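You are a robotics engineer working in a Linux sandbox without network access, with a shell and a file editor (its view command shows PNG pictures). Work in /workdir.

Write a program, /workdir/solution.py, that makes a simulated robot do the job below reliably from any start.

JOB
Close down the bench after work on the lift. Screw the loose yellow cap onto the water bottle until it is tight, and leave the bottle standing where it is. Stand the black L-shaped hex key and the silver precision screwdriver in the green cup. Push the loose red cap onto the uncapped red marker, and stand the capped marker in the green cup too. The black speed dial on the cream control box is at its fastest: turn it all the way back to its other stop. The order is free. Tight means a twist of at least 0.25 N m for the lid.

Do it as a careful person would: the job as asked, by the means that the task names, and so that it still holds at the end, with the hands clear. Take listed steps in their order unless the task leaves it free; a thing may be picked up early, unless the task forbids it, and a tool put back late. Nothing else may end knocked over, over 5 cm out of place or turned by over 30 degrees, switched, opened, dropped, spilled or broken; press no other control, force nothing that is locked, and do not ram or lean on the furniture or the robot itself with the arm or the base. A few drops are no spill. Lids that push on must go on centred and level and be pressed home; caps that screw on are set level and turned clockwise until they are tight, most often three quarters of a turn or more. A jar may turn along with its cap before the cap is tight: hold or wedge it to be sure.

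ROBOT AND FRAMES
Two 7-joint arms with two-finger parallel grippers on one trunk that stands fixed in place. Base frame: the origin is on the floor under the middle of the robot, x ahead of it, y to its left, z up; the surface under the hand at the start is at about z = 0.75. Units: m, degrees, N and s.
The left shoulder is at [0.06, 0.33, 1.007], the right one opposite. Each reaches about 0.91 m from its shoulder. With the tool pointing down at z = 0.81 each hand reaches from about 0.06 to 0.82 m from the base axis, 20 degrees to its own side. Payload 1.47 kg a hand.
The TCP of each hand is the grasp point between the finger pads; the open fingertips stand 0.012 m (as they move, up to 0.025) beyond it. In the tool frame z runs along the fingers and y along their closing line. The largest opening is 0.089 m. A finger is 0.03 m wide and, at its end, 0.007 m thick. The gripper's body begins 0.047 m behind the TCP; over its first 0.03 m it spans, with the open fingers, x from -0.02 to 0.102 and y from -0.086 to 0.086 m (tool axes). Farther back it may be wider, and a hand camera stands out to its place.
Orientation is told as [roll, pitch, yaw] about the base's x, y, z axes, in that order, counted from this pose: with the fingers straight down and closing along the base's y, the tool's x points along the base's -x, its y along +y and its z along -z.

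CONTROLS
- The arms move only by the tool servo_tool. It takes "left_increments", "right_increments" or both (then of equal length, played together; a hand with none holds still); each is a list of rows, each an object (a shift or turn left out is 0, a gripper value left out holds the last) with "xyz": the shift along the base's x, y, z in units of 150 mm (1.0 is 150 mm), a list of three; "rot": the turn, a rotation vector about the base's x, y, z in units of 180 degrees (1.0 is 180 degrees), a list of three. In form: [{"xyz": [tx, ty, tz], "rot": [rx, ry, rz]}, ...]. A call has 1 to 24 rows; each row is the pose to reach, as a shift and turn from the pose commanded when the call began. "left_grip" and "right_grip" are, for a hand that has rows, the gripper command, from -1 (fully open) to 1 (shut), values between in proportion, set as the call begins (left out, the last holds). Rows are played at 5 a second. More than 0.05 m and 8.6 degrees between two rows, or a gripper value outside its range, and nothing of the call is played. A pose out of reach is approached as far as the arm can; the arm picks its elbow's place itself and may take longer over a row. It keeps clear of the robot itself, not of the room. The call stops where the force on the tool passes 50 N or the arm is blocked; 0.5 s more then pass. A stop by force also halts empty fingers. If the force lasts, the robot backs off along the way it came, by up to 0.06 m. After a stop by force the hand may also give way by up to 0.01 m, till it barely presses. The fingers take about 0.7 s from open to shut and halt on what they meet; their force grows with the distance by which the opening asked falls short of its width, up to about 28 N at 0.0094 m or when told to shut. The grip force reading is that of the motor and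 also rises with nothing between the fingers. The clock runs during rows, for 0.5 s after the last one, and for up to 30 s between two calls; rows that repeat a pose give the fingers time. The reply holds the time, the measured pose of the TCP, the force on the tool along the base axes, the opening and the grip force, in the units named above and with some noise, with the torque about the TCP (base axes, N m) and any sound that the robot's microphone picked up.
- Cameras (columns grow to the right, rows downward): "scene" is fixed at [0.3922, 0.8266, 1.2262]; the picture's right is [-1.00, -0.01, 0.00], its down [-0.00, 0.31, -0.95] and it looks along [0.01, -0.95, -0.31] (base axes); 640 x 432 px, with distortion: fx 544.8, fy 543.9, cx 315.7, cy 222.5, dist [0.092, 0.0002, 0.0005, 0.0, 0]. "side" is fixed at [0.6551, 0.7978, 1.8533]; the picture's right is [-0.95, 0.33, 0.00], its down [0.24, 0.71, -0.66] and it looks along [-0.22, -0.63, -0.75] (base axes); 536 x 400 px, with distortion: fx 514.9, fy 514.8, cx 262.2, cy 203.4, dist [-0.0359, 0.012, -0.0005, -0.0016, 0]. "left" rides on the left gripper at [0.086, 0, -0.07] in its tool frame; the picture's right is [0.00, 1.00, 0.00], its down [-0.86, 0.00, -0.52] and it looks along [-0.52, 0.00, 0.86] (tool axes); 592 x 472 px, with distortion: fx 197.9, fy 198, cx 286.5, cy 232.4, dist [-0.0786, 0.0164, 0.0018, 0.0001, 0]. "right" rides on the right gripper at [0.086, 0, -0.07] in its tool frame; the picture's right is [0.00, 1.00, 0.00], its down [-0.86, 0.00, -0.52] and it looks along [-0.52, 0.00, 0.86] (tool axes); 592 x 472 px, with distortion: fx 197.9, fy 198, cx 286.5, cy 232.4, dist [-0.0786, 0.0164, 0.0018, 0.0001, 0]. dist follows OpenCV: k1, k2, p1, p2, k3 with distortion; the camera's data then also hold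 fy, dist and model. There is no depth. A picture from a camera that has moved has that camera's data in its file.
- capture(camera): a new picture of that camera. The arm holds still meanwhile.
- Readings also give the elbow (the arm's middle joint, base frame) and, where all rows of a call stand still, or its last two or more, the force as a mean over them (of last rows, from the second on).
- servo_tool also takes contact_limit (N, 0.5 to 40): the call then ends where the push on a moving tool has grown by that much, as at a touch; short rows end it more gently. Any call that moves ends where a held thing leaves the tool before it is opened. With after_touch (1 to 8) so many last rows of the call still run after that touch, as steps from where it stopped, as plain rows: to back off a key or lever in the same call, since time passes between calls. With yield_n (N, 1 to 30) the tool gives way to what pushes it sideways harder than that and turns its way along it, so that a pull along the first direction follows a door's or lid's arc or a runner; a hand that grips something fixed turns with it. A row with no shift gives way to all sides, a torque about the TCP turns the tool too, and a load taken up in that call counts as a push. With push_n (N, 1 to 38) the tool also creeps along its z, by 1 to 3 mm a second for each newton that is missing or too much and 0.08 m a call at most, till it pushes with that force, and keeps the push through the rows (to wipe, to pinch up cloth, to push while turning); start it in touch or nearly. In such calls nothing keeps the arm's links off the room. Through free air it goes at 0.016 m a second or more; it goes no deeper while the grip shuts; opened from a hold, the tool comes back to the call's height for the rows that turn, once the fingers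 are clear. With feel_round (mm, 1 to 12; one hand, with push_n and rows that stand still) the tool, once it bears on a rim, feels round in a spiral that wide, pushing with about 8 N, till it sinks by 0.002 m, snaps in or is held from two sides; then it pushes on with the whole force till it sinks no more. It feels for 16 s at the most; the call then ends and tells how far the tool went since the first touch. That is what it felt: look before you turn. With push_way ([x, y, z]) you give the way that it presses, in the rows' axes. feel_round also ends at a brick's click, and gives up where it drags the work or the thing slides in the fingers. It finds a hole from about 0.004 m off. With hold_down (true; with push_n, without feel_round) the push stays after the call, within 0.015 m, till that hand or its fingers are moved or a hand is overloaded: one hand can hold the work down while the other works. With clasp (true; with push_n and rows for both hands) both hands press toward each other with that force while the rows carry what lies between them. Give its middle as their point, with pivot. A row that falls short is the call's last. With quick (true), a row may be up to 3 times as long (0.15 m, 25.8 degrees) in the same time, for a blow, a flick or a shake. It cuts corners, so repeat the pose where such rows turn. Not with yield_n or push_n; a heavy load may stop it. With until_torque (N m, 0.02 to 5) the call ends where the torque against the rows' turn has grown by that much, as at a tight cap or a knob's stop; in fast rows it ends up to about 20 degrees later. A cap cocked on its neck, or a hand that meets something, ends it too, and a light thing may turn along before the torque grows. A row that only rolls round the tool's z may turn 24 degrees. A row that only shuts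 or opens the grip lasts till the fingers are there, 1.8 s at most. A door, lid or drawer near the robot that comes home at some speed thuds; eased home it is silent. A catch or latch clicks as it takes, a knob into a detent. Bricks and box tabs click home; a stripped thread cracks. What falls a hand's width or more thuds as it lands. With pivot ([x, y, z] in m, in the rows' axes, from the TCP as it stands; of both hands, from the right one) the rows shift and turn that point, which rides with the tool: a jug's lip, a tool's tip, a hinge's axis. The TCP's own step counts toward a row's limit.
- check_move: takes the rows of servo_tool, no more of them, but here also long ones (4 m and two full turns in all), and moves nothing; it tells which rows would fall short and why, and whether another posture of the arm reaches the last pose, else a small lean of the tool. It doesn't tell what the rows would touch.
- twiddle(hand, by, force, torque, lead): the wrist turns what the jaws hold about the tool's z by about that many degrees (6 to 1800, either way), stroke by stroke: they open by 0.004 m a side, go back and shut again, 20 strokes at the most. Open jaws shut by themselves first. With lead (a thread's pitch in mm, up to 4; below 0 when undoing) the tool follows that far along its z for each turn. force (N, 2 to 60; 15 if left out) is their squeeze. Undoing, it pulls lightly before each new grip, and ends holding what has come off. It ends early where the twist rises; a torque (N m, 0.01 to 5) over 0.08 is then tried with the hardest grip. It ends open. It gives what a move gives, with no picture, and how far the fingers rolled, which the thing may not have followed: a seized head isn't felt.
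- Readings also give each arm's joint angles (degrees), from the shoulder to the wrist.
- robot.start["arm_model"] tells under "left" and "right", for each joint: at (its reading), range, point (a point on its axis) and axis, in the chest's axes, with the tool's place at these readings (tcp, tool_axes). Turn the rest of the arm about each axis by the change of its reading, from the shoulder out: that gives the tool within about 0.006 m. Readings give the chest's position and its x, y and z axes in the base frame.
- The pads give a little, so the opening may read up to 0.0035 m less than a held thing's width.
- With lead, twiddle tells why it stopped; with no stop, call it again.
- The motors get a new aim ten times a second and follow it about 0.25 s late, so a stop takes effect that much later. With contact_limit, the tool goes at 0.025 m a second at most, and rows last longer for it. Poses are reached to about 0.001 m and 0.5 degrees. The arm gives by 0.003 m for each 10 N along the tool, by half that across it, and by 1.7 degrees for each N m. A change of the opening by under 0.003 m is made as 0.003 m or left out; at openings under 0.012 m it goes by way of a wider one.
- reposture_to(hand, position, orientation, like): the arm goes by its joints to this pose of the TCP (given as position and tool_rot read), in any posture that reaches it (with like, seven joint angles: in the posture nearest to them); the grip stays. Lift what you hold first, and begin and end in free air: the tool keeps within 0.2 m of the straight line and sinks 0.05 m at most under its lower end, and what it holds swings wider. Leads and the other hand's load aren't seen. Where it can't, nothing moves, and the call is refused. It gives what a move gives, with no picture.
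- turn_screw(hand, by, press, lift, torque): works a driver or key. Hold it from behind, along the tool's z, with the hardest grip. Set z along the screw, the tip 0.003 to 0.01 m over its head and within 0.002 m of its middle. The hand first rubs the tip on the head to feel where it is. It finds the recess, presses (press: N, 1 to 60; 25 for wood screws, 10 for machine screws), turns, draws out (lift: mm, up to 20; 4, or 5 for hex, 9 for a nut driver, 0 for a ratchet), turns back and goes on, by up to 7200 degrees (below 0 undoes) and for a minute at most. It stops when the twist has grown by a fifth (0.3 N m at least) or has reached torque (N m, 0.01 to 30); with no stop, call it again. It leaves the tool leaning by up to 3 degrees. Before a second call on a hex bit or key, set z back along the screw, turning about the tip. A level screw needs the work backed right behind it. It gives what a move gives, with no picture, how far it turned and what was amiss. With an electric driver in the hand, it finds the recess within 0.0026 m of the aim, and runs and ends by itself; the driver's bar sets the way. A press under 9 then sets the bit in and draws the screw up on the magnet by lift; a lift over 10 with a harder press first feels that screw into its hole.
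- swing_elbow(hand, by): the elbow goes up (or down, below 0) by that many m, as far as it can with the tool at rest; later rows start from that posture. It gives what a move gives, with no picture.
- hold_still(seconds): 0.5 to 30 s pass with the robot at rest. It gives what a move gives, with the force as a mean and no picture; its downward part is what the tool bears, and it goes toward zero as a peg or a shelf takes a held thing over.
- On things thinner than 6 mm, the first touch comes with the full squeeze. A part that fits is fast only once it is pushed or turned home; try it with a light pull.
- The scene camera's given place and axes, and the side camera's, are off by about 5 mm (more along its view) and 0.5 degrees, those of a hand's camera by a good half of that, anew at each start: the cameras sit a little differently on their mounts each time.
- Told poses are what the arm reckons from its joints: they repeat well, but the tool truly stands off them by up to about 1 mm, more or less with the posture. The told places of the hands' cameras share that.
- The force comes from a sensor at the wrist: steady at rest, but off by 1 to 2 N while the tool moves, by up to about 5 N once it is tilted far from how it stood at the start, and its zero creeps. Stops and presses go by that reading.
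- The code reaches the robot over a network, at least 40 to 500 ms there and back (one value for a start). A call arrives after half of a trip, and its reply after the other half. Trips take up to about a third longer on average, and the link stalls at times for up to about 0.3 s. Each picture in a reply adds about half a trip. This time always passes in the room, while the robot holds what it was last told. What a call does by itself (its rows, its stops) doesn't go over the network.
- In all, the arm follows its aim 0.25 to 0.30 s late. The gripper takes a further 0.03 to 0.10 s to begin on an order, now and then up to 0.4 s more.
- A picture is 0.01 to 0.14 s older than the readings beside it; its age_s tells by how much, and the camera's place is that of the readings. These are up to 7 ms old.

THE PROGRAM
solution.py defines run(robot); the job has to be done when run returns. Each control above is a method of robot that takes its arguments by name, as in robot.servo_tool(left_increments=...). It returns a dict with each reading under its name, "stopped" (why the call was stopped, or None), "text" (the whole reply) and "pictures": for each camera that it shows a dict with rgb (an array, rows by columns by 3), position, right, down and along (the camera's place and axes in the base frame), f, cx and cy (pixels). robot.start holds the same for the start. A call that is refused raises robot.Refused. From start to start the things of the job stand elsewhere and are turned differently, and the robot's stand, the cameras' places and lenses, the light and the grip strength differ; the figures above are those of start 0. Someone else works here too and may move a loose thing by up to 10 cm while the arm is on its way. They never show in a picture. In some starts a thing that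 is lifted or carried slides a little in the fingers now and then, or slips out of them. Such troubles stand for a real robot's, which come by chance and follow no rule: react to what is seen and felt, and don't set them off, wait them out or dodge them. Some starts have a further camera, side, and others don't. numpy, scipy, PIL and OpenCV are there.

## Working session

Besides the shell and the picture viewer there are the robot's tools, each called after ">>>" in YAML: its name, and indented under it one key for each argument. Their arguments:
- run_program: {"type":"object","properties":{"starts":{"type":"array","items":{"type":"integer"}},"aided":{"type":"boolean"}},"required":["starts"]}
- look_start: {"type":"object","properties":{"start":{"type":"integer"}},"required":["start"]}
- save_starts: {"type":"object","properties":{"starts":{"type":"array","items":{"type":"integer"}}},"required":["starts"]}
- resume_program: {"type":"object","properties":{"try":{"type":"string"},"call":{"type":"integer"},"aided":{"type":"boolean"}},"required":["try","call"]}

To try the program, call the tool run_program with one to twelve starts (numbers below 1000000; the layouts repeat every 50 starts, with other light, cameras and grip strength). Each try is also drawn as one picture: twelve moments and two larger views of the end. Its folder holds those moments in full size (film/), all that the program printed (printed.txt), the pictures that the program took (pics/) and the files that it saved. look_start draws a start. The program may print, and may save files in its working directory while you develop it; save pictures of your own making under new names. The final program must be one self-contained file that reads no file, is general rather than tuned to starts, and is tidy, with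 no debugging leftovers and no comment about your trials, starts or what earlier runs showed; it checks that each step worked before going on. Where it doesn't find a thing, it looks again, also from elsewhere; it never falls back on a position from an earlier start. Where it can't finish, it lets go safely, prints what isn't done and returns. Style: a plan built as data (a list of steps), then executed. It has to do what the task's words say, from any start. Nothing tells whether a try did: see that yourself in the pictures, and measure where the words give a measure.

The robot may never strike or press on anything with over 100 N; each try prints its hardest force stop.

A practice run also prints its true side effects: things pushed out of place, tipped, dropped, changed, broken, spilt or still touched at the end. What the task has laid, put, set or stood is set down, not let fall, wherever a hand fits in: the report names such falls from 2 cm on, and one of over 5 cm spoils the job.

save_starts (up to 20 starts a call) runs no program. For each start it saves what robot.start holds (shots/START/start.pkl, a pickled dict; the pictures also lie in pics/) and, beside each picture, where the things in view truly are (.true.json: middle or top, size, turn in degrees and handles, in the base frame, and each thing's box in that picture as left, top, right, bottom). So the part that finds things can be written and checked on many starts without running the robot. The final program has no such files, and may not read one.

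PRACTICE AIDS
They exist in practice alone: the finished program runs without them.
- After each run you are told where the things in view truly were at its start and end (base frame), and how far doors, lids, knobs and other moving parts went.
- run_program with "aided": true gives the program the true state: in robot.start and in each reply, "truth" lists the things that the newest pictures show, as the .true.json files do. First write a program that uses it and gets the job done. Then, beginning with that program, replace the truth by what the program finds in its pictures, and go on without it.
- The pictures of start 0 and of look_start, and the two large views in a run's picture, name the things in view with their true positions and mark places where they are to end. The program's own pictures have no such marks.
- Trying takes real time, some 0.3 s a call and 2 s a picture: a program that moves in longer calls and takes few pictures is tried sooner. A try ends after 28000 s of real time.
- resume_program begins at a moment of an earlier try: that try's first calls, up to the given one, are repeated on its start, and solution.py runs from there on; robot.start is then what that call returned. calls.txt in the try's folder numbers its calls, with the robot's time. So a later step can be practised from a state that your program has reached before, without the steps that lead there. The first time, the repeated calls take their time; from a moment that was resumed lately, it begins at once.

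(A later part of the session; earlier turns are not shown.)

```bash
s=s.replace('''                T, _ = search(name, self.without_others(views))
''','''                T = search(name, self.without_others(views, name))
''')
old=s[s.index('    def watch(self'):s.index('    def refit_load(self')]
s=s.replace(old,'''    def watch(self, hand, point, leans, distances, merit_of=None):
        """A view of the point from this hand, or None; merit_of tells how good each direction of sight is."""
        sides, lean, distance = self.random.uniform(*np.transpose([(-180, 180), leans, distances]), (400, 3)).T
        poses = tool(point, sides, lean) @ pose(-distance[:, None] * Z)
        eyes = at(poses, self.mounts[hand][:3, 3])
        sights = unit(point - eyes)
        merits = self.space(hand).merits(poses, 0.03) - 8 * distance + (merit_of(sights) if merit_of else 0.0)
        tall = [self.rig.spheres(OTHER[hand])] + [moved_spheres(T, SHAPES[name].spheres[::20])
                                                  for name, T in self.things.items() if name in TALL]
        rays = np.pad(np.linspace(eyes, point, 8, axis=1)[:, :5], ((0, 0), (0, 0), (0, 1)))
        merits -= 4 * (least_gap(rays, np.concatenate(tall)) < 0.02)
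        behind = point + sights * (TABLE - point[2]) / np.minimum(sights[:, 2:], -0.01)
        merits -= 3 * ~lies_within(self.top, behind, min(0.08, point[2] - TABLE))
        return None if self.go(hand, poses[best_first(merits, 6)], 0.06) is None else self.look(hand)

''')
s=s.replace('''WIDTHS = {"lid"''','''TALL = ("bottle", "closed bottle", "cup")
WIDTHS = {"lid"''')
s=s.replace('''            fitted = refine(shape, T @ slid, views, (0.002 * x, 0.0008 * y, 0.002 * z), (0.008 * x, 0.05 * y, 0.008 * z),
                            (np.linalg.inv(slid) @ pinch)[:3, 3])''','''            fitted = refine(shape, T @ slid, views, (0.002 * x, 0.0008 * y, 0.002 * z),
                            (0.008 * x, 0.05 * y, 0.008 * z), (np.linalg.inv(slid) @ pinch)[:3, 3])''')
old=s[s.index('    def play(self, hand, path'):s.index('    def line(self')]
s=s.replace(old,'''    def check_loads(self):
        for hand, (name, _) in list(self.held.items()):
            if self.rig.opening(hand) < 0.45 * WIDTHS[name]:
                del self.held[hand]
                self.fallen.add(name)
                self.rig.call("hold_still", seconds=3.0)
                raise Trouble(f"the {name} slipped from the fingers")

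    def play(self, hand, path, opening=None, **options):
        """Moves a hand, and makes sure afterwards that neither hand has lost its load."""
        stopped = self.rig.play(hand, path, opening, **options)
        self.check_loads()
        return stopped

''')
old=s[s.index('    def go(self, hand'):]
s=s.replace(old,'''    def press(self, hand, way, force, rows=1, **options):
        self.play(hand, np.array([self.rig.pose(hand)] * rows), push_n=force, push_way=list(way), **options)

    def travel(self, hand, space, goal, onward, opening, most_drift):
        """Goes to the goal by rows, or with no most_drift by way of a swing aloft; False if there is no way."""
        start, posture = self.rig.pose(hand), self.rig.joints(hand)
        if most_drift:
            path = space.route(start, posture, goal, onward, most_drift)
            if path is None:
                return False
            stopped = self.play(hand, path, opening)
        else:
            legs = space.detour(start, posture, goal, onward)
            if legs is None:
                return False
            stopped = self.play(hand, legs[0], opening) or self.rig.reposture(hand, legs[2][0], legs[1])
            self.check_loads()
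            stopped = stopped or self.play(hand, np.concatenate([legs[2][1:], goal[None]]))
        shift, spin = difference(self.rig.pose(hand), goal)
        if stopped or np.linalg.norm(shift) > 0.008 or np.linalg.norm(spin) > 0.07:
            raise Trouble(f"the {hand} hand did not get through: {stopped or 'it fell short'}")
        return True

    def go(self, hand, goals, opening=None, onward=lambda k: np.zeros((0, 4, 4))):
        """Takes the hand to the first of the goals to which there is a way; gives its number, or None."""
        space = self.space(hand, opening=opening)
        manners = [(np.pi,), (None,)] if hand in self.held else [(1.0, None), (np.pi,)]
        for drifts, k in itertools.product(manners, range(len(goals))):
            if any(self.travel(hand, space, goals[k], onward(k), opening, drift) for drift in drifts):
                return k
        return None

    def park(self, hand):
        if np.linalg.norm(difference(self.rig.pose(hand), PARKED[hand])[0]) > 0.1:
            self.go(hand, shifted(PARKED[hand], np.array([0 * Z, 0.08 * Z, 0.08 * X])))

    def make_way(self, hand, point):
        """Leaves room for the other hand to work at the point. A load stays low, and well over the bench."""
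        if hand not in self.held:
            return self.park(hand)
        space, now = self.space(hand), self.rig.pose(hand)
        x, y, spin = self.random.uniform((0.42, -0.1, -180), (0.64, 0.5, 180), (500, 3)).T
        poses = pose(np.stack([x, y * SIDE[hand], 0 * x], -1)) @ turn(Z, spin) @ pose(rotation=now[:3, :3])
        poses = np.concatenate([now[None], shifted(poses, (TABLE + HOVER - space.lowest(poses))[:, None] * Z)])
        lane = np.pad(np.linspace(self.rig.arms[OTHER[hand]].shoulder, point, 8), ((0, 0), (0, 1)))
        room = least_gap(moved_spheres(poses, space.all) * (1, 1, 0, 1), lane * (1, 1, 0, 1))
        shift, spin = difference(now, poses)
        merits = (space.merits(poses, 0.03) + 40 * np.minimum(room, 0.2) - 3 * np.linalg.norm(shift, axis=1)
                  - 0.4 * np.linalg.norm(spin, axis=1) - 3 * ~lies_within(self.top, poses[:, :3, 3], 0.13))
        if room[0] < 0.18 and merits.argmax() > 0:
            self.go(hand, poses[best_first(merits, 4)])
''')
s=s.replace('''TALL = (''','''HOVER = 0.07
TALL = (''')
open(p,'w').write(s)
E
cat > src/f_handling.py <<'E'


# ---------------------------------------------------------------- picking up and setting down

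@dataclass
class Hold:
    """How a lying thing may be taken: the least, best and most of each measure."""
    along: tuple            # the place on its axis
    lean: tuple             # the fingers' lean toward its free end, degrees
    free_end: float         # 1 or -1: the way along its axis to the end that sticks out of the hand
    roll: float = 12.0


HOLDS = {
    "key": [Hold((0.077, 0.084, 0.087), (36.0, 47.0, 56.0), -1.0, roll=0.0),
            Hold((0.011, 0.012, 0.015), (36.0, 45.0, 52.0), 1.0, roll=0.0)],
    "screwdriver": [Hold((0.01, 0.028, 0.045), (0.0, 30.0, 52.0), 1.0)],
    "marker": [Hold((0.012, 0.036, 0.052), (-15.0, 10.0, 45.0), 1.0)],
    "capped marker": [Hold((0.008, 0.015, 0.024), (20.0, 42.0, 55.0), 1.0),
                      Hold((0.111, 0.12, 0.127), (20.0, 42.0, 55.0), -1.0)],
    "cap": [Hold((0.03, 0.037, 0.042), (15.0, 35.0, 55.0), -1.0)],
    "lid": [Hold((0.013, 0.014, 0.015), (50.0, 55.0, 58.0), -1.0, roll=0.0)],
}
UPRIGHT_HOLDS = {"lid": (0.0055, 50.0), "cap": (0.023, 25.0)}       # the fingertips' height, the most lean
PLAY = 0.016                                                        # by which the fingers open wider than a thing


def centred(grip):
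    """The grip after the pads have brought the thing's axis into the plane between them."""
    axis, point = grip[:3, 2], at(grip, (0, 0, max(0.0, -grip[:3, 3] @ grip[:3, 2])))
    hinge = unit(np.cross(axis, axis * (1, 0, 1)) + 1e-12)
    return shifted(turned(grip, point, hinge, np.degrees(abs(np.arcsin(axis[1])))), -point[1] * Y)


def awkwardness(T):
    """How far a tool pose is from pointing down with its fingers side by side."""
    return T[2, 2] + 2 * abs(T[2, 1])


class Handler(Bench):
    """Takes things from the bench and sets them down on it."""

    def grasps(self, name, T, anyhow=False, count=500):
        """Tool poses that take the resting thing, and how well each agrees with its hold."""
        random = self.random
        if not SHAPES[name].has_heading(T):
            height, most = UPRIGHT_HOLDS[name]
            lean = random.uniform(-25, most, count) * (random.random(count) < 0.6)
            if T[2, 2] < 0:
                lean, height = random.uniform(50, 58, count), height - 0.003
            poses = straddle(T[:3, 3], random.uniform(-180, 180, count), lean, 0.0, WIDTHS[name], TABLE + height)
            return poses, -0.05 * abs(lean)
        holds, length = HOLDS[name], np.ptp(SHAPES[name].outline[:, 2])
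        if anyhow and length > 0.04:
            along = (0.012, 0.5 * length, min(length - 0.008, 0.11))
            holds = [Hold(along, (0.0, 0.0, 52.0), end, holds[0].roll) for end in (1.0, -1.0)]
        poses, merits = [], []
        for rank, hold in enumerate(holds):
            along, lean = random.triangular(*hold.along, count), random.uniform(hold.lean[0], hold.lean[2], count)
            roll = hold.roll * random.uniform(-1, 1, count) * (random.random(count) < 0.5)
            poses.append(straddle(T[:3, 3] + along[:, None] * T[:3, 2], bearing(hold.free_end * T[:3, 2]), lean, roll,
                                  WIDTHS[name] + PLAY, TABLE + (0.0018 if name == "key" else 0.003)))
            merits.append(-25 * abs(along - hold.along[1]) - 0.02 * abs(lean - hold.lean[1]) - 0.06 * abs(roll)
                          - 0.5 * rank)
        return np.concatenate(poses), np.concatenate(merits)

    def choose_grasps(self, name, hands, suits, anyhow):
        """Hands and grasps, the best first; suits tells how well a hand and grip serve what comes next."""
        T, choices = self.locate(name), []
        poses, merits = self.grasps(name, T, anyhow)
        for hand in hands:
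            space = self.space(hand, [name, OTHER[hand]], WIDTHS[name] + PLAY)
            total = merits + space.merits(poses)
            best = best_first(total, 40)
            for k in best[np.isfinite(space.merits(shifted(poses[best], HOVER * Z)))][::3]:
                later = suits(hand, np.linalg.inv(poses[k]) @ T) if suits else 0.0
                choices.append((total[k] + later, hand, poses[k]))
        return [choice[1:] for choice in sorted(choices, key=lambda choice: -choice[0]) if np.isfinite(choice[0])]

    def hover_over(self, name, choices):
        """Takes a hand over the thing for one of the grasps; gives the hand and its grip, or None."""
        for hand in dict.fromkeys(hand for hand, _ in choices):
            self.make_way(OTHER[hand], self.things[name][:3, 3])
            grasps = np.array([grasp for h, grasp in choices if h == hand][:5])
            k = self.go(hand, shifted(grasps, HOVER * Z), WIDTHS[name] + PLAY, lambda k: grasps[k][None])
            if k is not None:
                return hand, np.linalg.inv(grasps[k]) @ self.things[name]
        return None

    def close_in(self, hand, name, grip):
        """Lowers the open fingers round the thing, looking on the way; False if it is no longer there."""
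        for height in (0.024, 0.0):
            last, views = self.things[name], [self.look(hand)]
            self.notice_changes(views, name)
            T = self.refit(name, views)
            if T is None or apart(name, last, T) > 0.015:
                return False
            grasp = T @ np.linalg.inv(grip)
            if self.space(hand, [name]).hand_gaps(grasp) < 0.001:
                return False
            self.line(hand, shifted(grasp, (self.rig.pose(hand) - grasp)[2, 3] * Z))
            self.line(hand, shifted(grasp, height * Z), step=0.005 if height else 0.003, contact_limit=4.0)
            if self.rig.pose(hand)[2, 3] > grasp[2, 3] + height + 0.003:
                return False
        return True

    def grip(self, hand, name):
        """Shuts the fingers on the thing between them; opens them again and gives False if they miss it."""
        if name == "key":
            self.fingers(hand, 0.013)
            self.press(hand, -Z, 5.0, rows=8)
        self.fingers(hand, 0.0)
        if abs(self.rig.opening(hand) - WIDTHS[name]) > min(0.004, 0.4 * WIDTHS[name]):
            self.fingers(hand, WIDTHS[name] + PLAY)
            return False
        self.held[hand] = name, centred(np.linalg.inv(self.rig.pose(hand)) @ self.things.pop(name))
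        return True

    def find_mouth(self, name, hands):
        """Looks at the ends of a fallen lid or cap, so that its pose has the open end at the origin."""
        shape, hollows = SHAPES[name], {}
        length, lies = shape.outline[:, 2].max(), shape.has_heading(self.locate(name))
        for height, way in ((0.0, -1.0), (length, 1.0)):
            end, outward = at(self.locate(name), height * Z), way * self.things[name][:3, 2]
            wanted = -unit(outward + 0.6 * Z)
            for hand in sorted(hands, key=lambda hand: -SIDE[hand] * end[1]) if outward[2] > -0.9 else []:
                self.make_way(OTHER[hand], end)
                view = self.watch(hand, end, (-20, 55), (0.06, 0.14), lambda sights: 12 * sights @ wanted)
                if view and self.refit(name, [view]) is not None:
                    if unit(view.camera[:3, 3] - end) @ outward > 0.4:
                        hollows[way] = hollowness(view, self.things[name], height, WIDTHS[name] / 2)
                    break
        if not hollows or lies != shape.has_heading(self.locate(name)):
            raise Trouble(f"could not look at the ends of the {name}")
        if hollows.get(1.0, HOLLOW) > hollows.get(-1.0, HOLLOW):
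            self.things[name] = end_for_end(shape, self.things[name])

    def take(self, name, hands, suits=None, anyhow=False):
        """Picks a thing up, first setting it right way up or in a better place if need be; gives the hand."""
        free = [hand for hand in HANDS if hand not in self.held]
        for _ in range(7):
            if name in self.fallen and name in UPRIGHT_HOLDS and not anyhow:
                self.find_mouth(name, free)
                upward = self.things[name][2, 2]
                if upward < (0.5 if name == "lid" else -0.5):
                    self.set_down(self.take(name, free, anyhow=True), SHAPES[name].rests[int(upward < -0.5)])
                    continue
            reached = self.hover_over(name, self.choose_grasps(name, hands, suits, anyhow))
            if reached is None and anyhow:
                break
            if reached is None:
                self.set_down(self.take(name, free, anyhow=True))
                continue
            hand, grip = reached
            taken = self.close_in(hand, name, grip) and self.grip(hand, name)
            self.shift(hand, HOVER * Z, step=0.02)
            if taken:
                return hand
        raise Trouble(f"found no way to pick up the {name}")

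    def set_down(self, hand, rest=None):
        """Lays the load on a free place in front of the robot from where it is easy to take again."""
        name, grip = self.held[hand]
        shape, count = SHAPES[name], 600
        spins = turn(Z, np.arange(0, 360, 5.0) if shape.round else [0.0])
        rests = [T for rest in (shape.rests if rest is None else [rest]) for T in rest @ spins]
        rest = min(rests, key=lambda rest: awkwardness(rest @ np.linalg.inv(grip)))
        rest = shifted(rest, -at(rest, shape.middle) * (1, 1, 0))
        spots = self.random.uniform((0.42, -0.35, 0.0), (0.62, 0.35, 0.0), (count, 3))
        moves = pose(spots) @ turn(Z, self.random.uniform(-180, 180, count))
        goals = moves @ rest @ np.linalg.inv(grip)
        space = self.space(hand, [OTHER[hand]], WIDTHS[name] + PLAY)
        room = space.tree.query(apply(moves @ rest, shape.outline[::6]) + 0.02 * Z)[0].min(-1)
        merits = space.merits(goals) + 40 * np.minimum(room, 0.11) - 4 * ~lies_within(self.top, spots, 0.14)
        again, liking = self.grasps(name, rest, count=40)
        best = best_first(merits, 120)
        merits[best] += np.max([self.space(h, [name, OTHER[h]], WIDTHS[name] + PLAY, loaded=False).merits(
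            moves[best] @ again[liking.argmax()]) for h in HANDS] + [np.full(len(best), -3.0)], 0)
        best = best[best_first(merits[best], 6)]
        if len(best):
            self.make_way(OTHER[hand], goals[best[0], :3, 3])
        k = self.go(hand, shifted(goals[best], 0.04 * Z), onward=lambda k: goals[best[k]][None])
        if k is None:
            raise Trouble(f"found no place to set down the {name}")
        self.notice_changes([self.look(hand)])
        self.line(hand, shifted(goals[best[k]], -0.004 * Z), step=0.003, contact_limit=3.0)
        self.things[name] = moves[best[k]] @ rest
        self.release(hand, PLAY)
        self.shift(hand, HOVER * Z, step=0.02)
        self.refit(name, [self.look(hand)])
E
sed -i 's/^PLAY = 0.016 .*/&\nHOLLOW = 0.2                                                        # the least hollowness of an open end/' src/f_handling.py
cat > src/g_job.py <<'E'


# ---------------------------------------------------------------- the job

TIGHT, TIGHTEN_TO = 0.28, 0.4           # N m on the lid
LEAST_TURN = 100.0                      # a lid that binds within fewer degrees is cocked


class Job(Handler):
    """The steps of the job. Each can be begun again after a Trouble."""

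    def __init__(self, robot):
        super().__init__(robot)
        self.holder, self.lid_turn, self.dial, self.spots = None, 0.0, -DIAL_SWING, {}

    # ---- the bottle

    def over_neck(self, sides):
        """Upright tool poses with the fingers round the lid as it sits on the bottle."""
        height = LID_LOOSE + 0.0045 + fingertip(WIDTHS["lid"])
        return tool(self.things["bottle"][:3, 3] + height * Z, sides)

    def bottle_holds(self, hand):
        """Tool poses that hold the bottle from the side with the neck in view, and their merits; the best first."""
        sides, lean, height = self.random.uniform((-180, 85, 0.118), (180, 91, 0.125), (700, 3)).T
        poses = tool(self.things["bottle"][:3, 3] + height[:, None] * Z, sides, lean) @ pose(-0.007 * Z)
        space, turner = self.space(hand, ["lid", OTHER[hand]], FULL_OPEN, loaded=False), self.rig.arms[OTHER[hand]]
        merits = space.merits(poses) + 0.5 * space.merits(poses @ pose(-0.075 * Z))
        turning = self.over_neck(np.arange(-180.0, 180.0, 30.0))
        postures, comfort = turner.solve(turning)
        turning_arm = np.concatenate([turner.link_spheres(postures)[comfort.argmax()],
                                      moved_spheres(turning, gripper_spheres(0.04)[:7]).reshape(-1, 4)])
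        best = best_first(merits, 60 if comfort.max() > 0 else 0)
        if len(best):
            room = least_gap(space.arm.link_spheres(space.arm.solve(poses[best])[0]), turning_arm)
            merits[best] += np.where(room > 0.02, 15 * np.minimum(room, 0.1), -np.inf) + 3 * min(comfort.max(), 0.35)
        best = best[best_first(merits[best], 8)]
        return poses[best], merits[best]

    def hold_bottle(self, hand):
        for _ in range(4):
            last, holds = self.locate("bottle"), self.bottle_holds(hand)[0]
            befores = holds @ pose(-0.075 * Z)
            self.make_way(OTHER[hand], last[:3, 3])
            k = self.go(hand, shifted(befores, 0.1 * Z), FULL_OPEN, lambda k: np.array([befores[k], holds[k]]))
            if k is None:
                break
            for goal in (befores[k], holds[k]):
                views = [self.look(hand)]
                self.notice_changes(views, "bottle")
                T = self.refit_bottle(views)
                if T is None or apart("bottle", last, T) > 0.015:
                    break
                if self.line(hand, shifted(goal, (T - last)[:3, 3]), step=0.005, contact_limit=4.0):
                    self.line(hand, befores[k], step=0.02)
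                    break
            else:
                self.holder = hand
                self.fingers(hand, 2 * BOTTLE_RADIUS + 0.006)
                self.fingers(hand, 0.0)
                if abs(self.rig.opening(hand) - 2 * BOTTLE_RADIUS) < 0.008:
                    return
                self.free_bottle()
        raise Trouble("found no way to hold the bottle")

    def refit_bottle(self, views):
        """Finds the bottle by its neck where that is near and plain to see, else by all of it."""
        T, match = settle_on_bench(SHAPES["neck"], self.things["bottle"], self.without_others(views, "bottle"))
        if match < SHAPES["neck"].least_match:
            return self.things["bottle"] if self.holder else self.refit("bottle", views)
        self.things["bottle"] = T
        return T

    def free_bottle(self):
        if self.holder:
            hand, self.holder = self.holder, None
            self.fingers(hand, FULL_OPEN)
            self.line(hand, self.rig.pose(hand) @ pose(-0.075 * Z), step=0.02)

    def seats(self, grip, rise):
        """Tool poses that have the lid level over the neck, turned every way."""
        return (shifted(self.things["bottle"], (BOTTLE_HEIGHT + rise) * Z) @ turn(Z, np.arange(0.0, 360.0, 5.0))
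                @ np.linalg.inv(grip))

    def look_at_lid(self, hand):
        views = [self.look(hand), self.look(self.holder)]
        self.refit_bottle(views)
        self.refit_load(hand, views, "bottle")
        return self.carried(hand)

    def sits_well(self, lid):
        offset = lid[:3, 3] - self.things["bottle"][:3, 3]
        return np.linalg.norm(offset[:2]) < 0.003 and offset[2] < LID_LOOSE + 0.003 and lid[2, 2] > 0.993

    def seat_lid(self, hand):
        """Sets the held lid level on the neck and lets go of it."""
        seats = self.seats(self.held[hand][1], 0.015)
        across = abs(seats[:, :3, 0] @ self.rig.pose(self.holder)[:3, 1])
        best = best_first(self.space(hand).merits(seats) + 2 * across, 8)
        if self.go(hand, seats[best], onward=lambda k: shifted(seats[best[k]], -0.025 * Z)[None]) is None:
            raise Trouble("found no way to bring the lid to the bottle")
        for _ in range(3):
            for _ in range(3):
                lid = self.look_at_lid(hand)
                level = frame(self.things["bottle"][:3, 3] + (BOTTLE_HEIGHT + 0.003) * Z, Z, lid[:3, 0])
                self.line(hand, level @ np.linalg.inv(self.held[hand][1]), step=0.004, contact_limit=3.0)
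                if apart("lid", lid, level) < 0.002:
                    break
            self.shift(hand, -0.014 * Z, step=0.0012, contact_limit=3.0)
            if not self.sits_well(self.carried(hand)):
                self.press(hand, -Z, 8.0, feel_round=4.0)
            if self.sits_well(self.look_at_lid(hand)):
                self.things["lid"], self.lid_turn = self.carried(hand), 0.0
                return self.release(hand)
            self.shift(hand, 0.014 * Z, step=0.004)
        raise Trouble("the lid does not sink onto the neck")

    def lid_on_neck(self):
        """The lid's pose if the hand that holds the bottle sees it on the neck, else None."""
        shape, seat = SHAPES["lid"], shifted(self.things["bottle"], (LID_LOOSE + 0.001) * Z)
        self.things["lid"] = seat
        views = self.without_others([self.look(self.holder)], "lid", "bottle")
        views = [view.hiding(alike=pieces_of("neck", self.things["bottle"])[:1]) for view in views]
        self.things["lid"] = refine(shape, seat, views, (0.002 * X, 0.002 * Y, 0.002 * Z), (0.08 * X, 0.08 * Y))
        if match_of(shape, self.things["lid"], views) < shape.least_match:
            del self.things["lid"]
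            self.fallen.add("lid")
        return self.things.get("lid")

    def grip_lid(self, hand):
        """Shuts the upright fingers on the lid on the bottle, with the wrist wound back for a long turn."""
        arm, starts = self.rig.arms[hand], self.over_neck(np.arange(-180.0, 180.0, 5.0))
        postures, comfort = arm.solve(starts)
        best = best_first(np.where(comfort > 0.1, -arm.roll * postures[:, 6], -np.inf), 30)[::3]
        k = self.go(hand, shifted(starts[best], 0.025 * Z), WIDTHS["lid"] + 0.012, lambda k: starts[best[k]][None])
        if k is None or self.line(hand, starts[best[k]], step=0.005, contact_limit=4.0):
            raise Trouble("found no way to grip the lid on the bottle")
        self.fingers(hand, 0.0)
        if abs(self.rig.opening(hand) - WIDTHS["lid"]) > 0.003:
            raise Trouble("the fingers missed the lid on the bottle")

    def turn_lid(self, hand):
        """Turns the gripped lid clockwise as far as the wrist goes; True if it took the torque before that."""
        at_rest = self.rig.moment(hand)[2]
        while True:
            T, left = self.rig.pose(hand), 166 - self.rig.arms[hand].roll * np.degrees(self.rig.joints(hand)[6])
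            if left < 24:
                return False
            rows = turned(T, T[:3, 3], Z, -np.arange(8.0, min(161.0, left), 8.0))
            stopped = self.play(hand, rows, push_n=6.0, until_torque=TIGHTEN_TO)
            turned_by = -np.degrees(difference(T, self.rig.pose(hand))[1][2])
            self.lid_turn += turned_by
            tight = abs(self.rig.moment(hand)[2] - at_rest) >= TIGHT
            if tight or stopped or turned_by < 6:
                return tight

    def lift_lid(self, hand):
        """Turns a gripped lid that does not sit well back, and takes it off."""
        T, lid = self.rig.pose(hand), self.things.pop("lid")
        if 0 < self.lid_turn < 2 * LEAST_TURN:
            self.play(hand, turned(T, T[:3, 3], Z, np.arange(0.0, self.lid_turn + 8, 8.0)))
        self.held[hand] = "lid", centred(np.linalg.inv(T) @ lid)
        self.shift(hand, 0.025 * Z, step=0.004)

    def screw_lid(self, hand):
        """Seats the lid if need be and turns it, stroke by stroke, until it is tight."""
        for _ in range(6):
            if self.carrier("lid"):
                self.seat_lid(hand)
            if self.lid_on_neck() is None:
                raise Trouble("the lid is not on the neck")
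            well = self.sits_well(self.things["lid"])
            self.grip_lid(hand)
            tight = well and self.turn_lid(hand)
            if not well or (tight and self.lid_turn < LEAST_TURN) or (not tight and self.lid_turn > 800):
                self.lift_lid(hand)
                continue
            self.release(hand)
            self.shift(hand, 0.03 * Z)
            if tight:
                return
        raise Trouble("the lid does not get tight")

    def close_bottle(self):
        self.locate("bottle")
        holders = [OTHER[self.carrier("lid")]] if self.carrier("lid") else HANDS
        holder = max(holders, key=lambda hand: max(self.bottle_holds(hand)[1], default=-np.inf) + 0.5 * SIDE[hand])
        hand = OTHER[holder]
        if not self.carrier("lid") and self.locate("lid")[2, 3] < TABLE + 0.1:
            space = self.space(hand, ["lid", holder], WIDTHS["lid"])
            self.take("lid", [hand], lambda _, grip: 0.3 * space.merits(self.seats(grip, 0.0)).max())
        self.hold_bottle(holder)
        self.screw_lid(hand)
        self.join("bottle", "lid", "closed bottle")
        self.free_bottle()

    # ---- the dial

    def dial_strokes(self, hand, count=500):
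        """Paths along which the fingers, astride the dial's bar, turn it past its slow stop; the best first."""
        box, random = self.things["box"], self.random
        lean, back = random.uniform(-15, 52, count), random.choice((0.0, 180.0), count, p=(0.8, 0.2))
        first, last = random.uniform(-22, 22, (2, count)) * random.choice((0.0, 0.5, 1.0), count)
        part, rolls = np.linspace(0, 1, 22)[:, None], np.maximum(abs(first), abs(last))
        sides = bearing(box[:3, 0]) + self.dial + part * (DIAL_SWING + 13 - self.dial) + back
        paths = np.swapaxes(straddle(at(box, (0, 0, DIAL_TOP - 0.005)), sides, lean, first + part * (last - first),
                                     0.018, TABLE + DIAL_TOP - 0.0125), 0, 1)
        space = self.space(hand, [OTHER[hand]], 0.02)
        merits = -0.08 * rolls - 0.01 * abs(lean - 15) - back / 180
        for poses in (paths[:, 0], paths[:, 7], paths[:, 14], paths[:, -1], shifted(paths[:, 0], 0.04 * Z)):
            usable = np.isfinite(merits)
            merits[usable] += space.merits(poses[usable], 0.003) / 5
        best = best_first(merits, 6)
        return paths[best], merits[best], rolls[best]

    def read_dial(self, hand):
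        """Looks at the box from where the hand is; False if it is not where it was or the dial can't be read."""
        last, view = self.things["box"], self.look(hand)
        box = self.refit("box", [view])
        angle = None if box is None else dial_angle(box, view)
        self.dial = self.dial if angle is None else angle
        return angle is not None and np.linalg.norm((box - last)[:3, 3]) < 0.012

    def turn_dial(self):
        for _ in range(4):
            last = self.locate("box")
            hand, (paths, _, rolls) = max(((hand, self.dial_strokes(hand)) for hand in HANDS),
                                          key=lambda choice: max(choice[1][1], default=-np.inf))
            self.make_way(OTHER[hand], last[:3, 3])
            k = self.go(hand, shifted(paths[:, 0], 0.04 * Z), 0.03, lambda k: paths[k])
            if k is None:
                break
            planned = self.dial
            if not self.read_dial(hand) or abs(self.dial - planned) > 10:
                continue
            path, roll = self.things["box"] @ np.linalg.inv(last) @ paths[k], np.radians(rolls[k])
            self.line(hand, shifted(path[0], 0.02 * Z), 0.02)
            if not self.line(hand, path[0], step=0.003, contact_limit=3.0):
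                self.fingers(hand, DIAL_WIDTH * np.cos(roll) + 0.011 * np.sin(roll) + 0.0015)
                self.play(hand, path[1:], until_torque=0.3)
                self.release(hand, 0.011)
            self.shift(hand, 0.04 * Z)
            self.fingers(hand, 0.04)
            if self.read_dial(hand) and self.dial > DIAL_SWING - 7:
                return
        raise Trouble("the dial did not get to its slow stop")

    # ---- the marker

    def meetings(self, marker_hand, cap_hand, count=2500):
        """Poses of the two hands, low over bare bench, with the cap home on the marker; the best first."""
        grips = [np.linalg.inv(self.held[hand][1]) for hand in (marker_hand, cap_hand)]
        side, rise, spin, askew = self.random.uniform((15, 5, -180, -25), (165, 70, 180, 25), (count, 4)).T
        axes = heading(side * SIDE[cap_hand]) * np.cos(np.radians(rise))[:, None] + np.sin(np.radians(rise))[:, None] * Z
        points = self.random.uniform((0.42, -0.28, 0.86), (0.62, 0.28, 1.1), (count, 3))
        joint = frame(points, axes, X)
        cameras = [bearing(at(grip, self.mounts[marker_hand][:3, 3])) for grip in grips]
        quarter = cameras[0] - cameras[1] + self.random.choice((-90.0, 90.0), count) + askew
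        markers = joint @ turn(Z, spin) @ pose(-BARREL_END * Z) @ grips[0]
        caps = joint @ turn(Z, spin + quarter) @ grips[1]
        merits = -0.02 * abs(askew) - 8 * points[:, 2] - 1.5 * markers[:, 2, 2] - 2 * ~lies_within(self.top, points, 0.14)
        for name in set(TALL) & set(self.things):
            merits += 15 * np.minimum(np.linalg.norm((points - self.things[name][:3, 3])[:, :2], axis=1), 0.13)
        for hand, poses in ((marker_hand, markers), (cap_hand, caps), (cap_hand, shifted(caps, 0.05 * axes))):
            usable = np.isfinite(merits)
            merits[usable] += self.space(hand, [OTHER[hand], "marker", "cap"]).merits(poses[usable], 0.035)
        best = best_first(merits, 60)
        if len(best):
            arms = [np.concatenate([moved_spheres(poses[best], gripper_spheres(WIDTHS["cap"])),
                                    self.rig.arms[hand].link_spheres(self.rig.arms[hand].solve(poses[best])[0])], 1)
                    for hand, poses in ((marker_hand, markers), (cap_hand, caps))]
            room = least_gap(*arms)
            merits[best] += np.where(room > 0.008, 100 * np.minimum(room, 0.025), -np.inf)
        best = best[best_first(merits[best], 5)]
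        return markers[best], caps[best], axes[best]

    def look_at_cap(self, marker_hand, cap_hand):
        """Looks at marker and cap with both hands; gives their poses."""
        views = [self.look(marker_hand), self.look(cap_hand)]
        for hand, name in ((marker_hand, "marker"), (cap_hand, "cap")):
            if self.refit_load(hand, views) < 0.7 * SHAPES[name].least_match:
                raise Trouble(f"the {name} is not to be seen in the hand")
        return self.carried(marker_hand), self.carried(cap_hand)

    def aim_cap(self, marker_hand, cap_hand, gap):
        """Holds the cap in line with the marker, its mouth that far before the tip; tells how far off it was."""
        marker, cap = self.look_at_cap(marker_hand, cap_hand)
        aimed = frame(at(marker, (0, 0, MARKER_LENGTH + gap)), marker[:3, 2], cap[:3, 0])
        self.line(cap_hand, aimed @ np.linalg.inv(self.held[cap_hand][1]), step=0.01)
        return np.linalg.norm(np.cross((aimed - cap)[:3, 3], marker[:3, 2]))

    def push_cap(self, marker_hand, cap_hand):
        """Slides the cap over the tip and presses it; True if it has gone home."""
        way = -self.carried(marker_hand)[:3, 2]
        self.rig.heard = ""
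        self.shift(cap_hand, 0.04 * way, step=0.003, contact_limit=3.0)
        self.press(cap_hand, way, 22.0, feel_round=4.0)
        marker, cap = self.look_at_cap(marker_hand, cap_hand)
        gap = (np.linalg.inv(marker) @ cap)[2, 3] - BARREL_END
        return gap < (0.007 if "snap" in self.rig.heard else 0.001)

    def cap_marker(self):
        places = {name: self.poses()[name] if self.carrier(name) else self.locate(name) for name in ("marker", "cap")}
        cap_hand = self.carrier("cap") or OTHER.get(self.carrier("marker")) or (
            "left" if places["cap"][1, 3] > places["marker"][1, 3] else "right")
        marker_hand = OTHER[cap_hand]
        for name, hand in (("marker", marker_hand), ("cap", cap_hand)):
            if not self.carrier(name):
                self.take(name, [hand])
        markers, caps, axes = self.meetings(marker_hand, cap_hand)
        if len(markers):
            self.make_way(cap_hand, markers[0, :3, 3])
        k = self.go(marker_hand, markers)
        if k is None or self.go(cap_hand, shifted(caps[[k]], 0.06 * axes[k]), onward=lambda _: caps[[k]]) is None:
            raise Trouble("found no way to bring cap and marker together")
        for _ in range(3):
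            for gap in (0.01, 0.005, 0.005):
                if self.aim_cap(marker_hand, cap_hand, gap) < 0.001 and gap < 0.01:
                    break
            if self.push_cap(marker_hand, cap_hand):
                return self.keep_capped_marker(marker_hand, cap_hand)
            self.shift(cap_hand, 0.045 * self.carried(marker_hand)[:3, 2], step=0.01)
        raise Trouble("the cap does not go home")

    def keep_capped_marker(self, marker_hand, cap_hand):
        """Lets go with the hand that has the worse way to the cup."""
        grips = {marker_hand: self.held[marker_hand][1], cap_hand: self.held[cap_hand][1] @ pose(-BARREL_END * Z)}
        merits = {hand: self.cup_merit("capped marker", hand, grips[hand]) for hand in HANDS if "cup" in self.things}
        keeper = max(HANDS, key=lambda hand: max(merits.get(hand, 0.0), -10.0) + (hand == cap_hand))
        self.join("marker", "cap", "capped marker")
        self.held = {keeper: ("capped marker", grips[keeper])}
        self.release(OTHER[keeper], 0.02)
        self.line(OTHER[keeper], self.rig.pose(OTHER[keeper]) @ pose(-0.06 * Z), step=0.02)

    # ---- the cup

    def stances_in_cup(self, name, upward, count, gaps, spread):
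        """Poses, in the cup's frame, of the thing standing on its floor and leaning toward its wall."""
        shape, random = SHAPES[name], self.random
        length, radius = shape.outline[:, 2].max(), WIDTHS[name] / 2
        foot = length if upward < 0 else 0.0
        reach = min(length, CUP_HEIGHT - CUP_FLOOR)
        wall = CUP_FOOT + (CUP_RIM - CUP_FOOT) * reach / CUP_HEIGHT - radius - random.uniform(*gaps, count)
        feet = heading(random.uniform(0, 360, count)) * spread * np.sqrt(random.random((count, 1)))
        axes = heading(random.uniform(0, 360, count)) * wall[:, None] + reach * Z - feet
        T = frame(feet, upward * axes, X) @ turn(Z, random.uniform(0, 360, count)) @ pose(-foot * Z)
        return shifted(T, Z * (CUP_FLOOR - apply(T, shape.outline)[..., 2].min(-1, keepdims=True)))

    def cup_spots(self, name, upward):
        """Where the thing can be lowered into the cup past what is in it already, with the merit of each."""
        key = (name, upward, len(self.in_cup))
        if key not in self.spots:
            spots = self.stances_in_cup(name, upward, 5000, (0.0045, 0.025 if name == "key" else 0.009), 0.02)
            tilt = np.degrees(np.arccos(abs(spots[:, 2, 2])))
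            spots, tilt = spots[(tilt > 5) & (tilt < 20)], tilt[(tilt > 5) & (tilt < 20)]
            spheres = moved_spheres(spots, SHAPES[name].spheres[::2])
            inner = CUP_FOOT - 0.001 + (CUP_RIM - CUP_FOOT) * spheres[..., 2] / CUP_HEIGHT
            room = np.where(spheres[..., 2] < CUP_HEIGHT, inner - np.linalg.norm(spheres[..., :2], axis=-1), 1.0)
            merits = np.where((room - spheres[..., 3]).min(-1) > 0.003, -0.03 * tilt, -np.inf)
            for other, T in self.in_cup.items():
                inside = moved_spheres(T, SHAPES[other].spheres[::2])
                inside = inside[inside[:, 2] > 0.012]
                gaps = np.min([least_gap(spheres + (0, 0, rise, 0), inside) for rise in np.arange(0, 0.14, 0.02)], 0)
                merits += 150 * np.minimum(gaps, 0.008) - 2 * (gaps < 0.001)
            best = self.random.permutation(best_first(merits, 1500 if not self.in_cup else 600))[:600]
            self.spots[key] = spots[best], merits[best]
        return self.spots[key]

    def cup_goals(self, name, hand, grip):
        """Tool poses that stand the thing in the cup, and the merit of each."""
        cup = self.locate("cup")
        spots, merits = self.cup_spots(name, 1.0 if np.linalg.inv(grip)[2, 3] > SHAPES[name].middle[2] else -1.0)
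        space = self.space(hand, [name, "marker", "cap", OTHER[hand]], WIDTHS[name] + 0.01, loaded=False)
        for short in (0.0, 0.012):
            goals = shifted(cup @ spots @ np.linalg.inv(grip), short * Z)
            total = merits + space.merits(goals) - 150 * short
            usable = np.isfinite(total)
            total[usable] += 0.3 * space.merits(shifted(goals[usable], self.cup_lift() * Z))
            if np.isfinite(total).any():
                break
        return goals, total

    def cup_merit(self, name, hand, grip):
        return self.cup_goals(name, hand, grip)[1].max(initial=-np.inf)

    def cup_lift(self):
        """From how far above its place a thing is lowered."""
        tops = [apply(T, SHAPES[name].outline)[:, 2].max() for name, T in self.in_cup.items()]
        return 0.018 + max([CUP_HEIGHT] + tops)

    def aim_over_cup(self, hand, second_look):
        """Brings the load over the cup and looks at both; gives the tool pose that stands it, or None."""
        name, lift, goal = self.held[hand][0], self.cup_lift() * Z, None
        for _ in range(4):
            goals, merits = self.cup_goals(name, hand, self.held[hand][1])
            if goal is not None:
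                shift, spin = difference(goal, goals)
                away = np.linalg.norm(shift, axis=1) / 0.02 + np.linalg.norm(spin, axis=1) / 0.3
                merits = merits - 0.7 * away
            best = best_first(merits, 18)[::3]
            if goal is not None and len(best) and away[best[0]] < 2:
                self.line(hand, shifted(goals[best[0]], lift), step=0.02)
                return goals[best[0]]
            self.make_way(OTHER[hand], self.things["cup"][:3, 3])
            hovers = shifted(goals[best], lift)
            k = self.go(hand, hovers, onward=lambda k: between(hovers[k], goals[best[k]]))
            if k is None:
                return None
            goal, views = goals[best[k]], [self.look(hand)]
            self.notice_changes(views, "cup")
            if (second_look or self.refit_load(hand, views, "cup") < 0.5) and OTHER[hand] not in self.held:
                view = self.watch(OTHER[hand], at(self.carried(hand), SHAPES[name].middle), (25, 60), (0.14, 0.28),
                                  lambda sights: 2.5 * abs(sights @ goal[:3, 1]))
                views += [view] if view else []
                self.refit_load(hand, views, "cup")
            if self.refit("cup", views) is None:
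                goal = None
        raise Trouble("could not take aim at the cup")

    def stand_in_cup(self, name):
        if name in self.missing():
            self.survey()
            if name in self.missing():
                return self.check_in_cup(name, "left", None)
        for tries in range(4):
            hand = self.carrier(name) or self.take(name, HANDS, lambda hand, grip: self.cup_merit(name, hand, grip))
            goal = self.aim_over_cup(hand, second_look=tries > 0)
            if goal is None:
                self.set_down(hand)
                continue
            hover, cup = self.rig.pose(hand), self.things["cup"]
            if not self.line(hand, shifted(goal, 0.015 * Z), step=0.005, contact_limit=3.0):
                self.line(hand, shifted(goal, -0.004 * Z), step=0.0015, contact_limit=2.0)
            foot = apply(self.carried(hand), SHAPES[name].outline)[:, 2].min() - TABLE - CUP_FLOOR
            if foot < 0.016 and match_of(SHAPES["cup"], cup, self.without_others([self.look(hand)], "cup")) > 0.4:
                spot = self.in_cup[name] = np.linalg.inv(cup) @ self.carried(hand)
                self.release(hand, 0.01)
                self.line(hand, hover, step=0.02)
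                return self.check_in_cup(name, hand, spot)
            self.line(hand, hover, step=0.02)
            self.spots = {}
        raise Trouble(f"the {name} does not go down into the cup")

    def find_in_cup(self, name, views, spot):
        """The thing's pose in the cup's frame, or None if the views don't show it there."""
        shape, cup = SHAPES[name], self.things["cup"]
        wall = apply(cup, SHAPES["cup"].outline)
        views = self.without_others(views, name, "cup")
        for view in views:
            view.seen = view.seen & (1 - view.cover([wall]) | view.cover([wall[len(wall) // 2:]]))
        tried = np.concatenate([cup @ self.stances_in_cup(name, upward, 100, (0.0, 0.002), CUP_FOOT - 0.004)
                                for upward in ((1, -1) if spot is None else [np.sign(spot[2, 2])])])
        starts = sorted(tried, key=lambda T: -match_of(shape, T, views, 2.5))[:2] + ([] if spot is None else [cup @ spot])
        spins = (0.1 * X, 0.1 * Y) if shape.round else (0.1 * X, 0.1 * Y, 0.5 * Z)
        fits = [refine(shape, T, views, (0.005 * X, 0.005 * Y), spins) for T in starts]
        match, T = max(((match_of(shape, T, views), T) for T in fits), key=lambda pair: pair[0])
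        return np.linalg.inv(cup) @ T if match > 0.25 else None

    def check_in_cup(self, name, hand, spot):
        """Looks into the cup for a thing that was let go at that spot in it, or that fell nobody knows where."""
        mouth = at(self.locate("cup"), (0, 0, CUP_HEIGHT))
        self.make_way(OTHER[hand], mouth)
        view = self.watch(hand, mouth, (10, 35), (0.09, 0.16), lambda sights: -8 * sights[:, 2]) or self.look(hand)
        cup = self.refit("cup", [view])
        found = None if cup is None else self.find_in_cup(name, [view], spot)
        if found is not None:
            self.in_cup[name] = found
            return
        self.in_cup.pop(name, None)
        self.survey()
        if name in self.things or spot is None:
            raise Trouble(f"the {name} is not in the cup")
        self.in_cup[name] = spot

    # ---- between the steps

    def recover(self):
        """Opens the fingers that carry nothing and lets go of the bottle."""
        for hand in HANDS:
            if hand not in self.held and hand != self.holder and self.rig.opening(hand) < 0.04:
                self.release(hand)
        if self.holder and not self.carrier("lid"):
            self.lid_on_neck()
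        self.free_bottle()

    def let_go(self):
        for hand in list(self.held):
            self.set_down(hand)

    def withdraw(self):
        for hand in HANDS:
            self.park(hand)


@dataclass
class Step:
    title: str
    action: str
    arguments: tuple = ()
    after: str = ""


PLAN = [
    Step("screw the lid onto the bottle", "close_bottle"),
    Step("turn the speed dial to slow", "turn_dial"),
    Step("stand the hex key in the cup", "stand_in_cup", ("key",)),
    Step("push the cap onto the marker", "cap_marker"),
    Step("stand the marker in the cup", "stand_in_cup", ("capped marker",), after="push the cap onto the marker"),
    Step("stand the screwdriver in the cup", "stand_in_cup", ("screwdriver",)),
]


def attempt(title, action, *arguments):
    try:
        action(*arguments)
        return True
    except Trouble as trouble:
        print(f"{title}: {trouble}")
        return False


def run(robot):
    job, done = Job(robot), set()
    attempt("look over the bench", job.survey)
    for step in PLAN * 2:
        if step.title in done or (step.after and step.after not in done):
            continue
        for _ in range(4):
            if attempt(step.title, getattr(job, step.action), *step.arguments):
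                done.add(step.title)
                break
            attempt("get free", job.recover)
        else:
            attempt("let go", job.let_go)
    attempt("withdraw", job.withdraw)
    for step in PLAN:
        print(("done: " if step.title in done else "NOT done: ") + step.title)
E
python - <<'E'
p='/workdir/dev/fake.py'; s=open(p).read()
s=s.replace("    def hold_still(self,seconds): return self.read()\n","""    def hold_still(self,seconds): return self.read()
    def reposture_to(self,hand,position,orientation,like): self.q[hand]=np.radians(like); self.jumps=getattr(self,'jumps',0)+1; return self.read()
""")
s=s.replace("s.top=1;","s.top=np.array([(W['cap'][0,3]-.07,-1),(1.2,-1),(1.2,1),(W['cap'][0,3]-.07,1)]);")
s=s.replace("Bench.refit=lambda s,n,v:s.things[n]","Bench.refit=lambda s,n,v,*a:s.things[n]")
s=s.replace("Job.read_dial=lambda s,h:True;","""Job.lid_on_neck=lambda s:s.things.get('lid'); Job.sits_well=lambda s,T:True
    def rd(s,h): s.nd=getattr(s,'nd',0)+1; s.dial=s.dial if s.nd<2 else 35; return True
    Job.read_dial=rd; robot.start['heard']='snap'; Job.push_cap=lambda s,m,c:s.shift(c,-0.034*s.carried(m)[:3,2]) or True;""")
s=s.replace("wrap(Job,'screw_lid',lambda *a:setw(0.032))","wrap(Job,'grip_lid',lambda *a:setw(0.032),lambda *a:log.append('+'))")
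s=s.replace("wrap(Handler,'set_down',lambda s,h:","wrap(Handler,'set_down',lambda s,h,*a:")
s=s.replace("lambda s,r,h:r is not None and log.append('cup","lambda s,r,h,*a:r is not None and log.append('cup")
s=s.replace("'%.0fs %dc %dr'%(time.time()-t0,robot.n,robot.rows)","'%.0fs %dc %dr %dj'%(time.time()-t0,robot.n,robot.rows,getattr(robot,'jumps',0))")
open(p,'w').write(s)
E
export OMP_NUM_THREADS=1; (timeout 560 python dev/fake.py "[0,19,20,22,26,29,1,2]" > dev/f1.txt 2>&1 &  timeout 560 python dev/fake.py "[3,4,5,6,7,8,9,10]" > dev/f2.txt 2>&1; wait); cut -c1-260 dev/f1.txt dev/f2.txt
```

```text
0 33s 128c 1186r 2j lid:r0/40 hold:l-112 + dial:l19,0 key:r2/14 RELAY key:r48/31 cup:r27/9 mark:r10/28 cap:l0/40 cup:l5/14 scre:l22/17 cup:l73/16
19 29s 131c 1247r 1j lid:r0/40 hold:l22 + dial:l24,10 key:l0/35 RELAY key:l45/30 cup:l30/9 mark:r10/38 cap:l0/40 cup:l5/14 scre:r30/37 cup:r61/9
20 313s 474c 3341r 1j lid:r0/40 hold:l16 + dial:l24,0 dial:r30,3 mark:r9/38 cap:l0/40 cup:l5/14 scre:l28/20 cup:l67/15 key:l1/35 RELAY key:l0/35 RELAY key:l0/35 RELAY key:l1/35 RELAY key:l0/35 RELAY key:l1/35 RELAY key:l0/35 RELAY key:l0/35 RELAY key:l1/35 REL
     stand the hex key in the cup: found no way to pick up the key
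     NOT done: stand the hex key in the cup
22 28s 115c 1133r 1j lid:l16/40 hold:r113 + dial:l24,0 dial:r30,3 key:r46/25 cup:r31/9 mark:r9/23 cap:l0/40 cup:l5/14 scre:r42/34 cup:r50/17
26 36s 131c 1220r 2j lid:r0/40 hold:l24 + dial:l24,0 dial:r30,3 key:l1/15 RELAY key:l48/31 cup:l29/10 mark:r39/9 cap:l0/29 cup:l5/14 scre:r30/37 cup:r64/15
29 36s 118c 1197r 0j lid:r0/40 hold:l-128 + dial:l24,0 dial:r30,3 key:l37/16 cup:l40/8 mark:r9/38 cap:l0/40 cup:l5/14 scre:r30/37 cup:r65/15
1 27s 131c 1211r 1j lid:r0/40 hold:l-112 + dial:l32,17 dial:r35,5 key:l0/35 RELAY key:r46/31 cup:r28/9 mark:r8/38 cap:l0/40 cup:l8/14 scre:r22/38 cup:r73/14
2 30s 115c 1076r 2j lid:r0/40 hold:l18 + dial:l19,0 dial:r40,11 key:l48/31 cup:l30/9 mark:r9/38 cap:l0/40 cup:l5/14 scre:r33/37 cup:r63/15
3 41s 137c 1308r 2j lid:r0/40 hold:l51 + dial:l24,0 dial:r30,3 key:l11/15 RELAY key:l48/31 cup:l27/9 mark:r10/29 cap:l0/15 cup:l5/14 scre:r30/37 cup:r63/14
4 34s 135c 1288r 0j lid:r0/40 hold:l22 + dial:l24,10 key:l0/35 RELAY key:l48/31 cup:l27/9 mark:r10/16 cap:l0/40 cup:l5/14 scre:r9/15 cup:r88/15
5 416s 546c 4001r 3j lid:r0/40 hold:l22 + dial:l24,0 dial:r27,7 mark:r7/-34 mark:r10/-31 mark:r9/-33 mark:r8/-34 mark:r10/-32 mark:r8/-34 mark:r9/-34 mark:r9/-34 mark:r9/-33 mark:r9/-32 mark:r8/-34 mark:r9/-33 mark:r8/-34 mark:r10/-32 mark:r11/-30 mark:r11/-30
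     stand the hex key in the cup: found no way to pick up the key
     push the cap onto the marker: found no way to pick up the marker
        SHORT right [  14.   59.   -2.   34.    1.  132. -152.] ['cap_marker', 'keep_capped_marker', 'line', 'play', 'play']
     NOT done: stand the hex key in the cup
```

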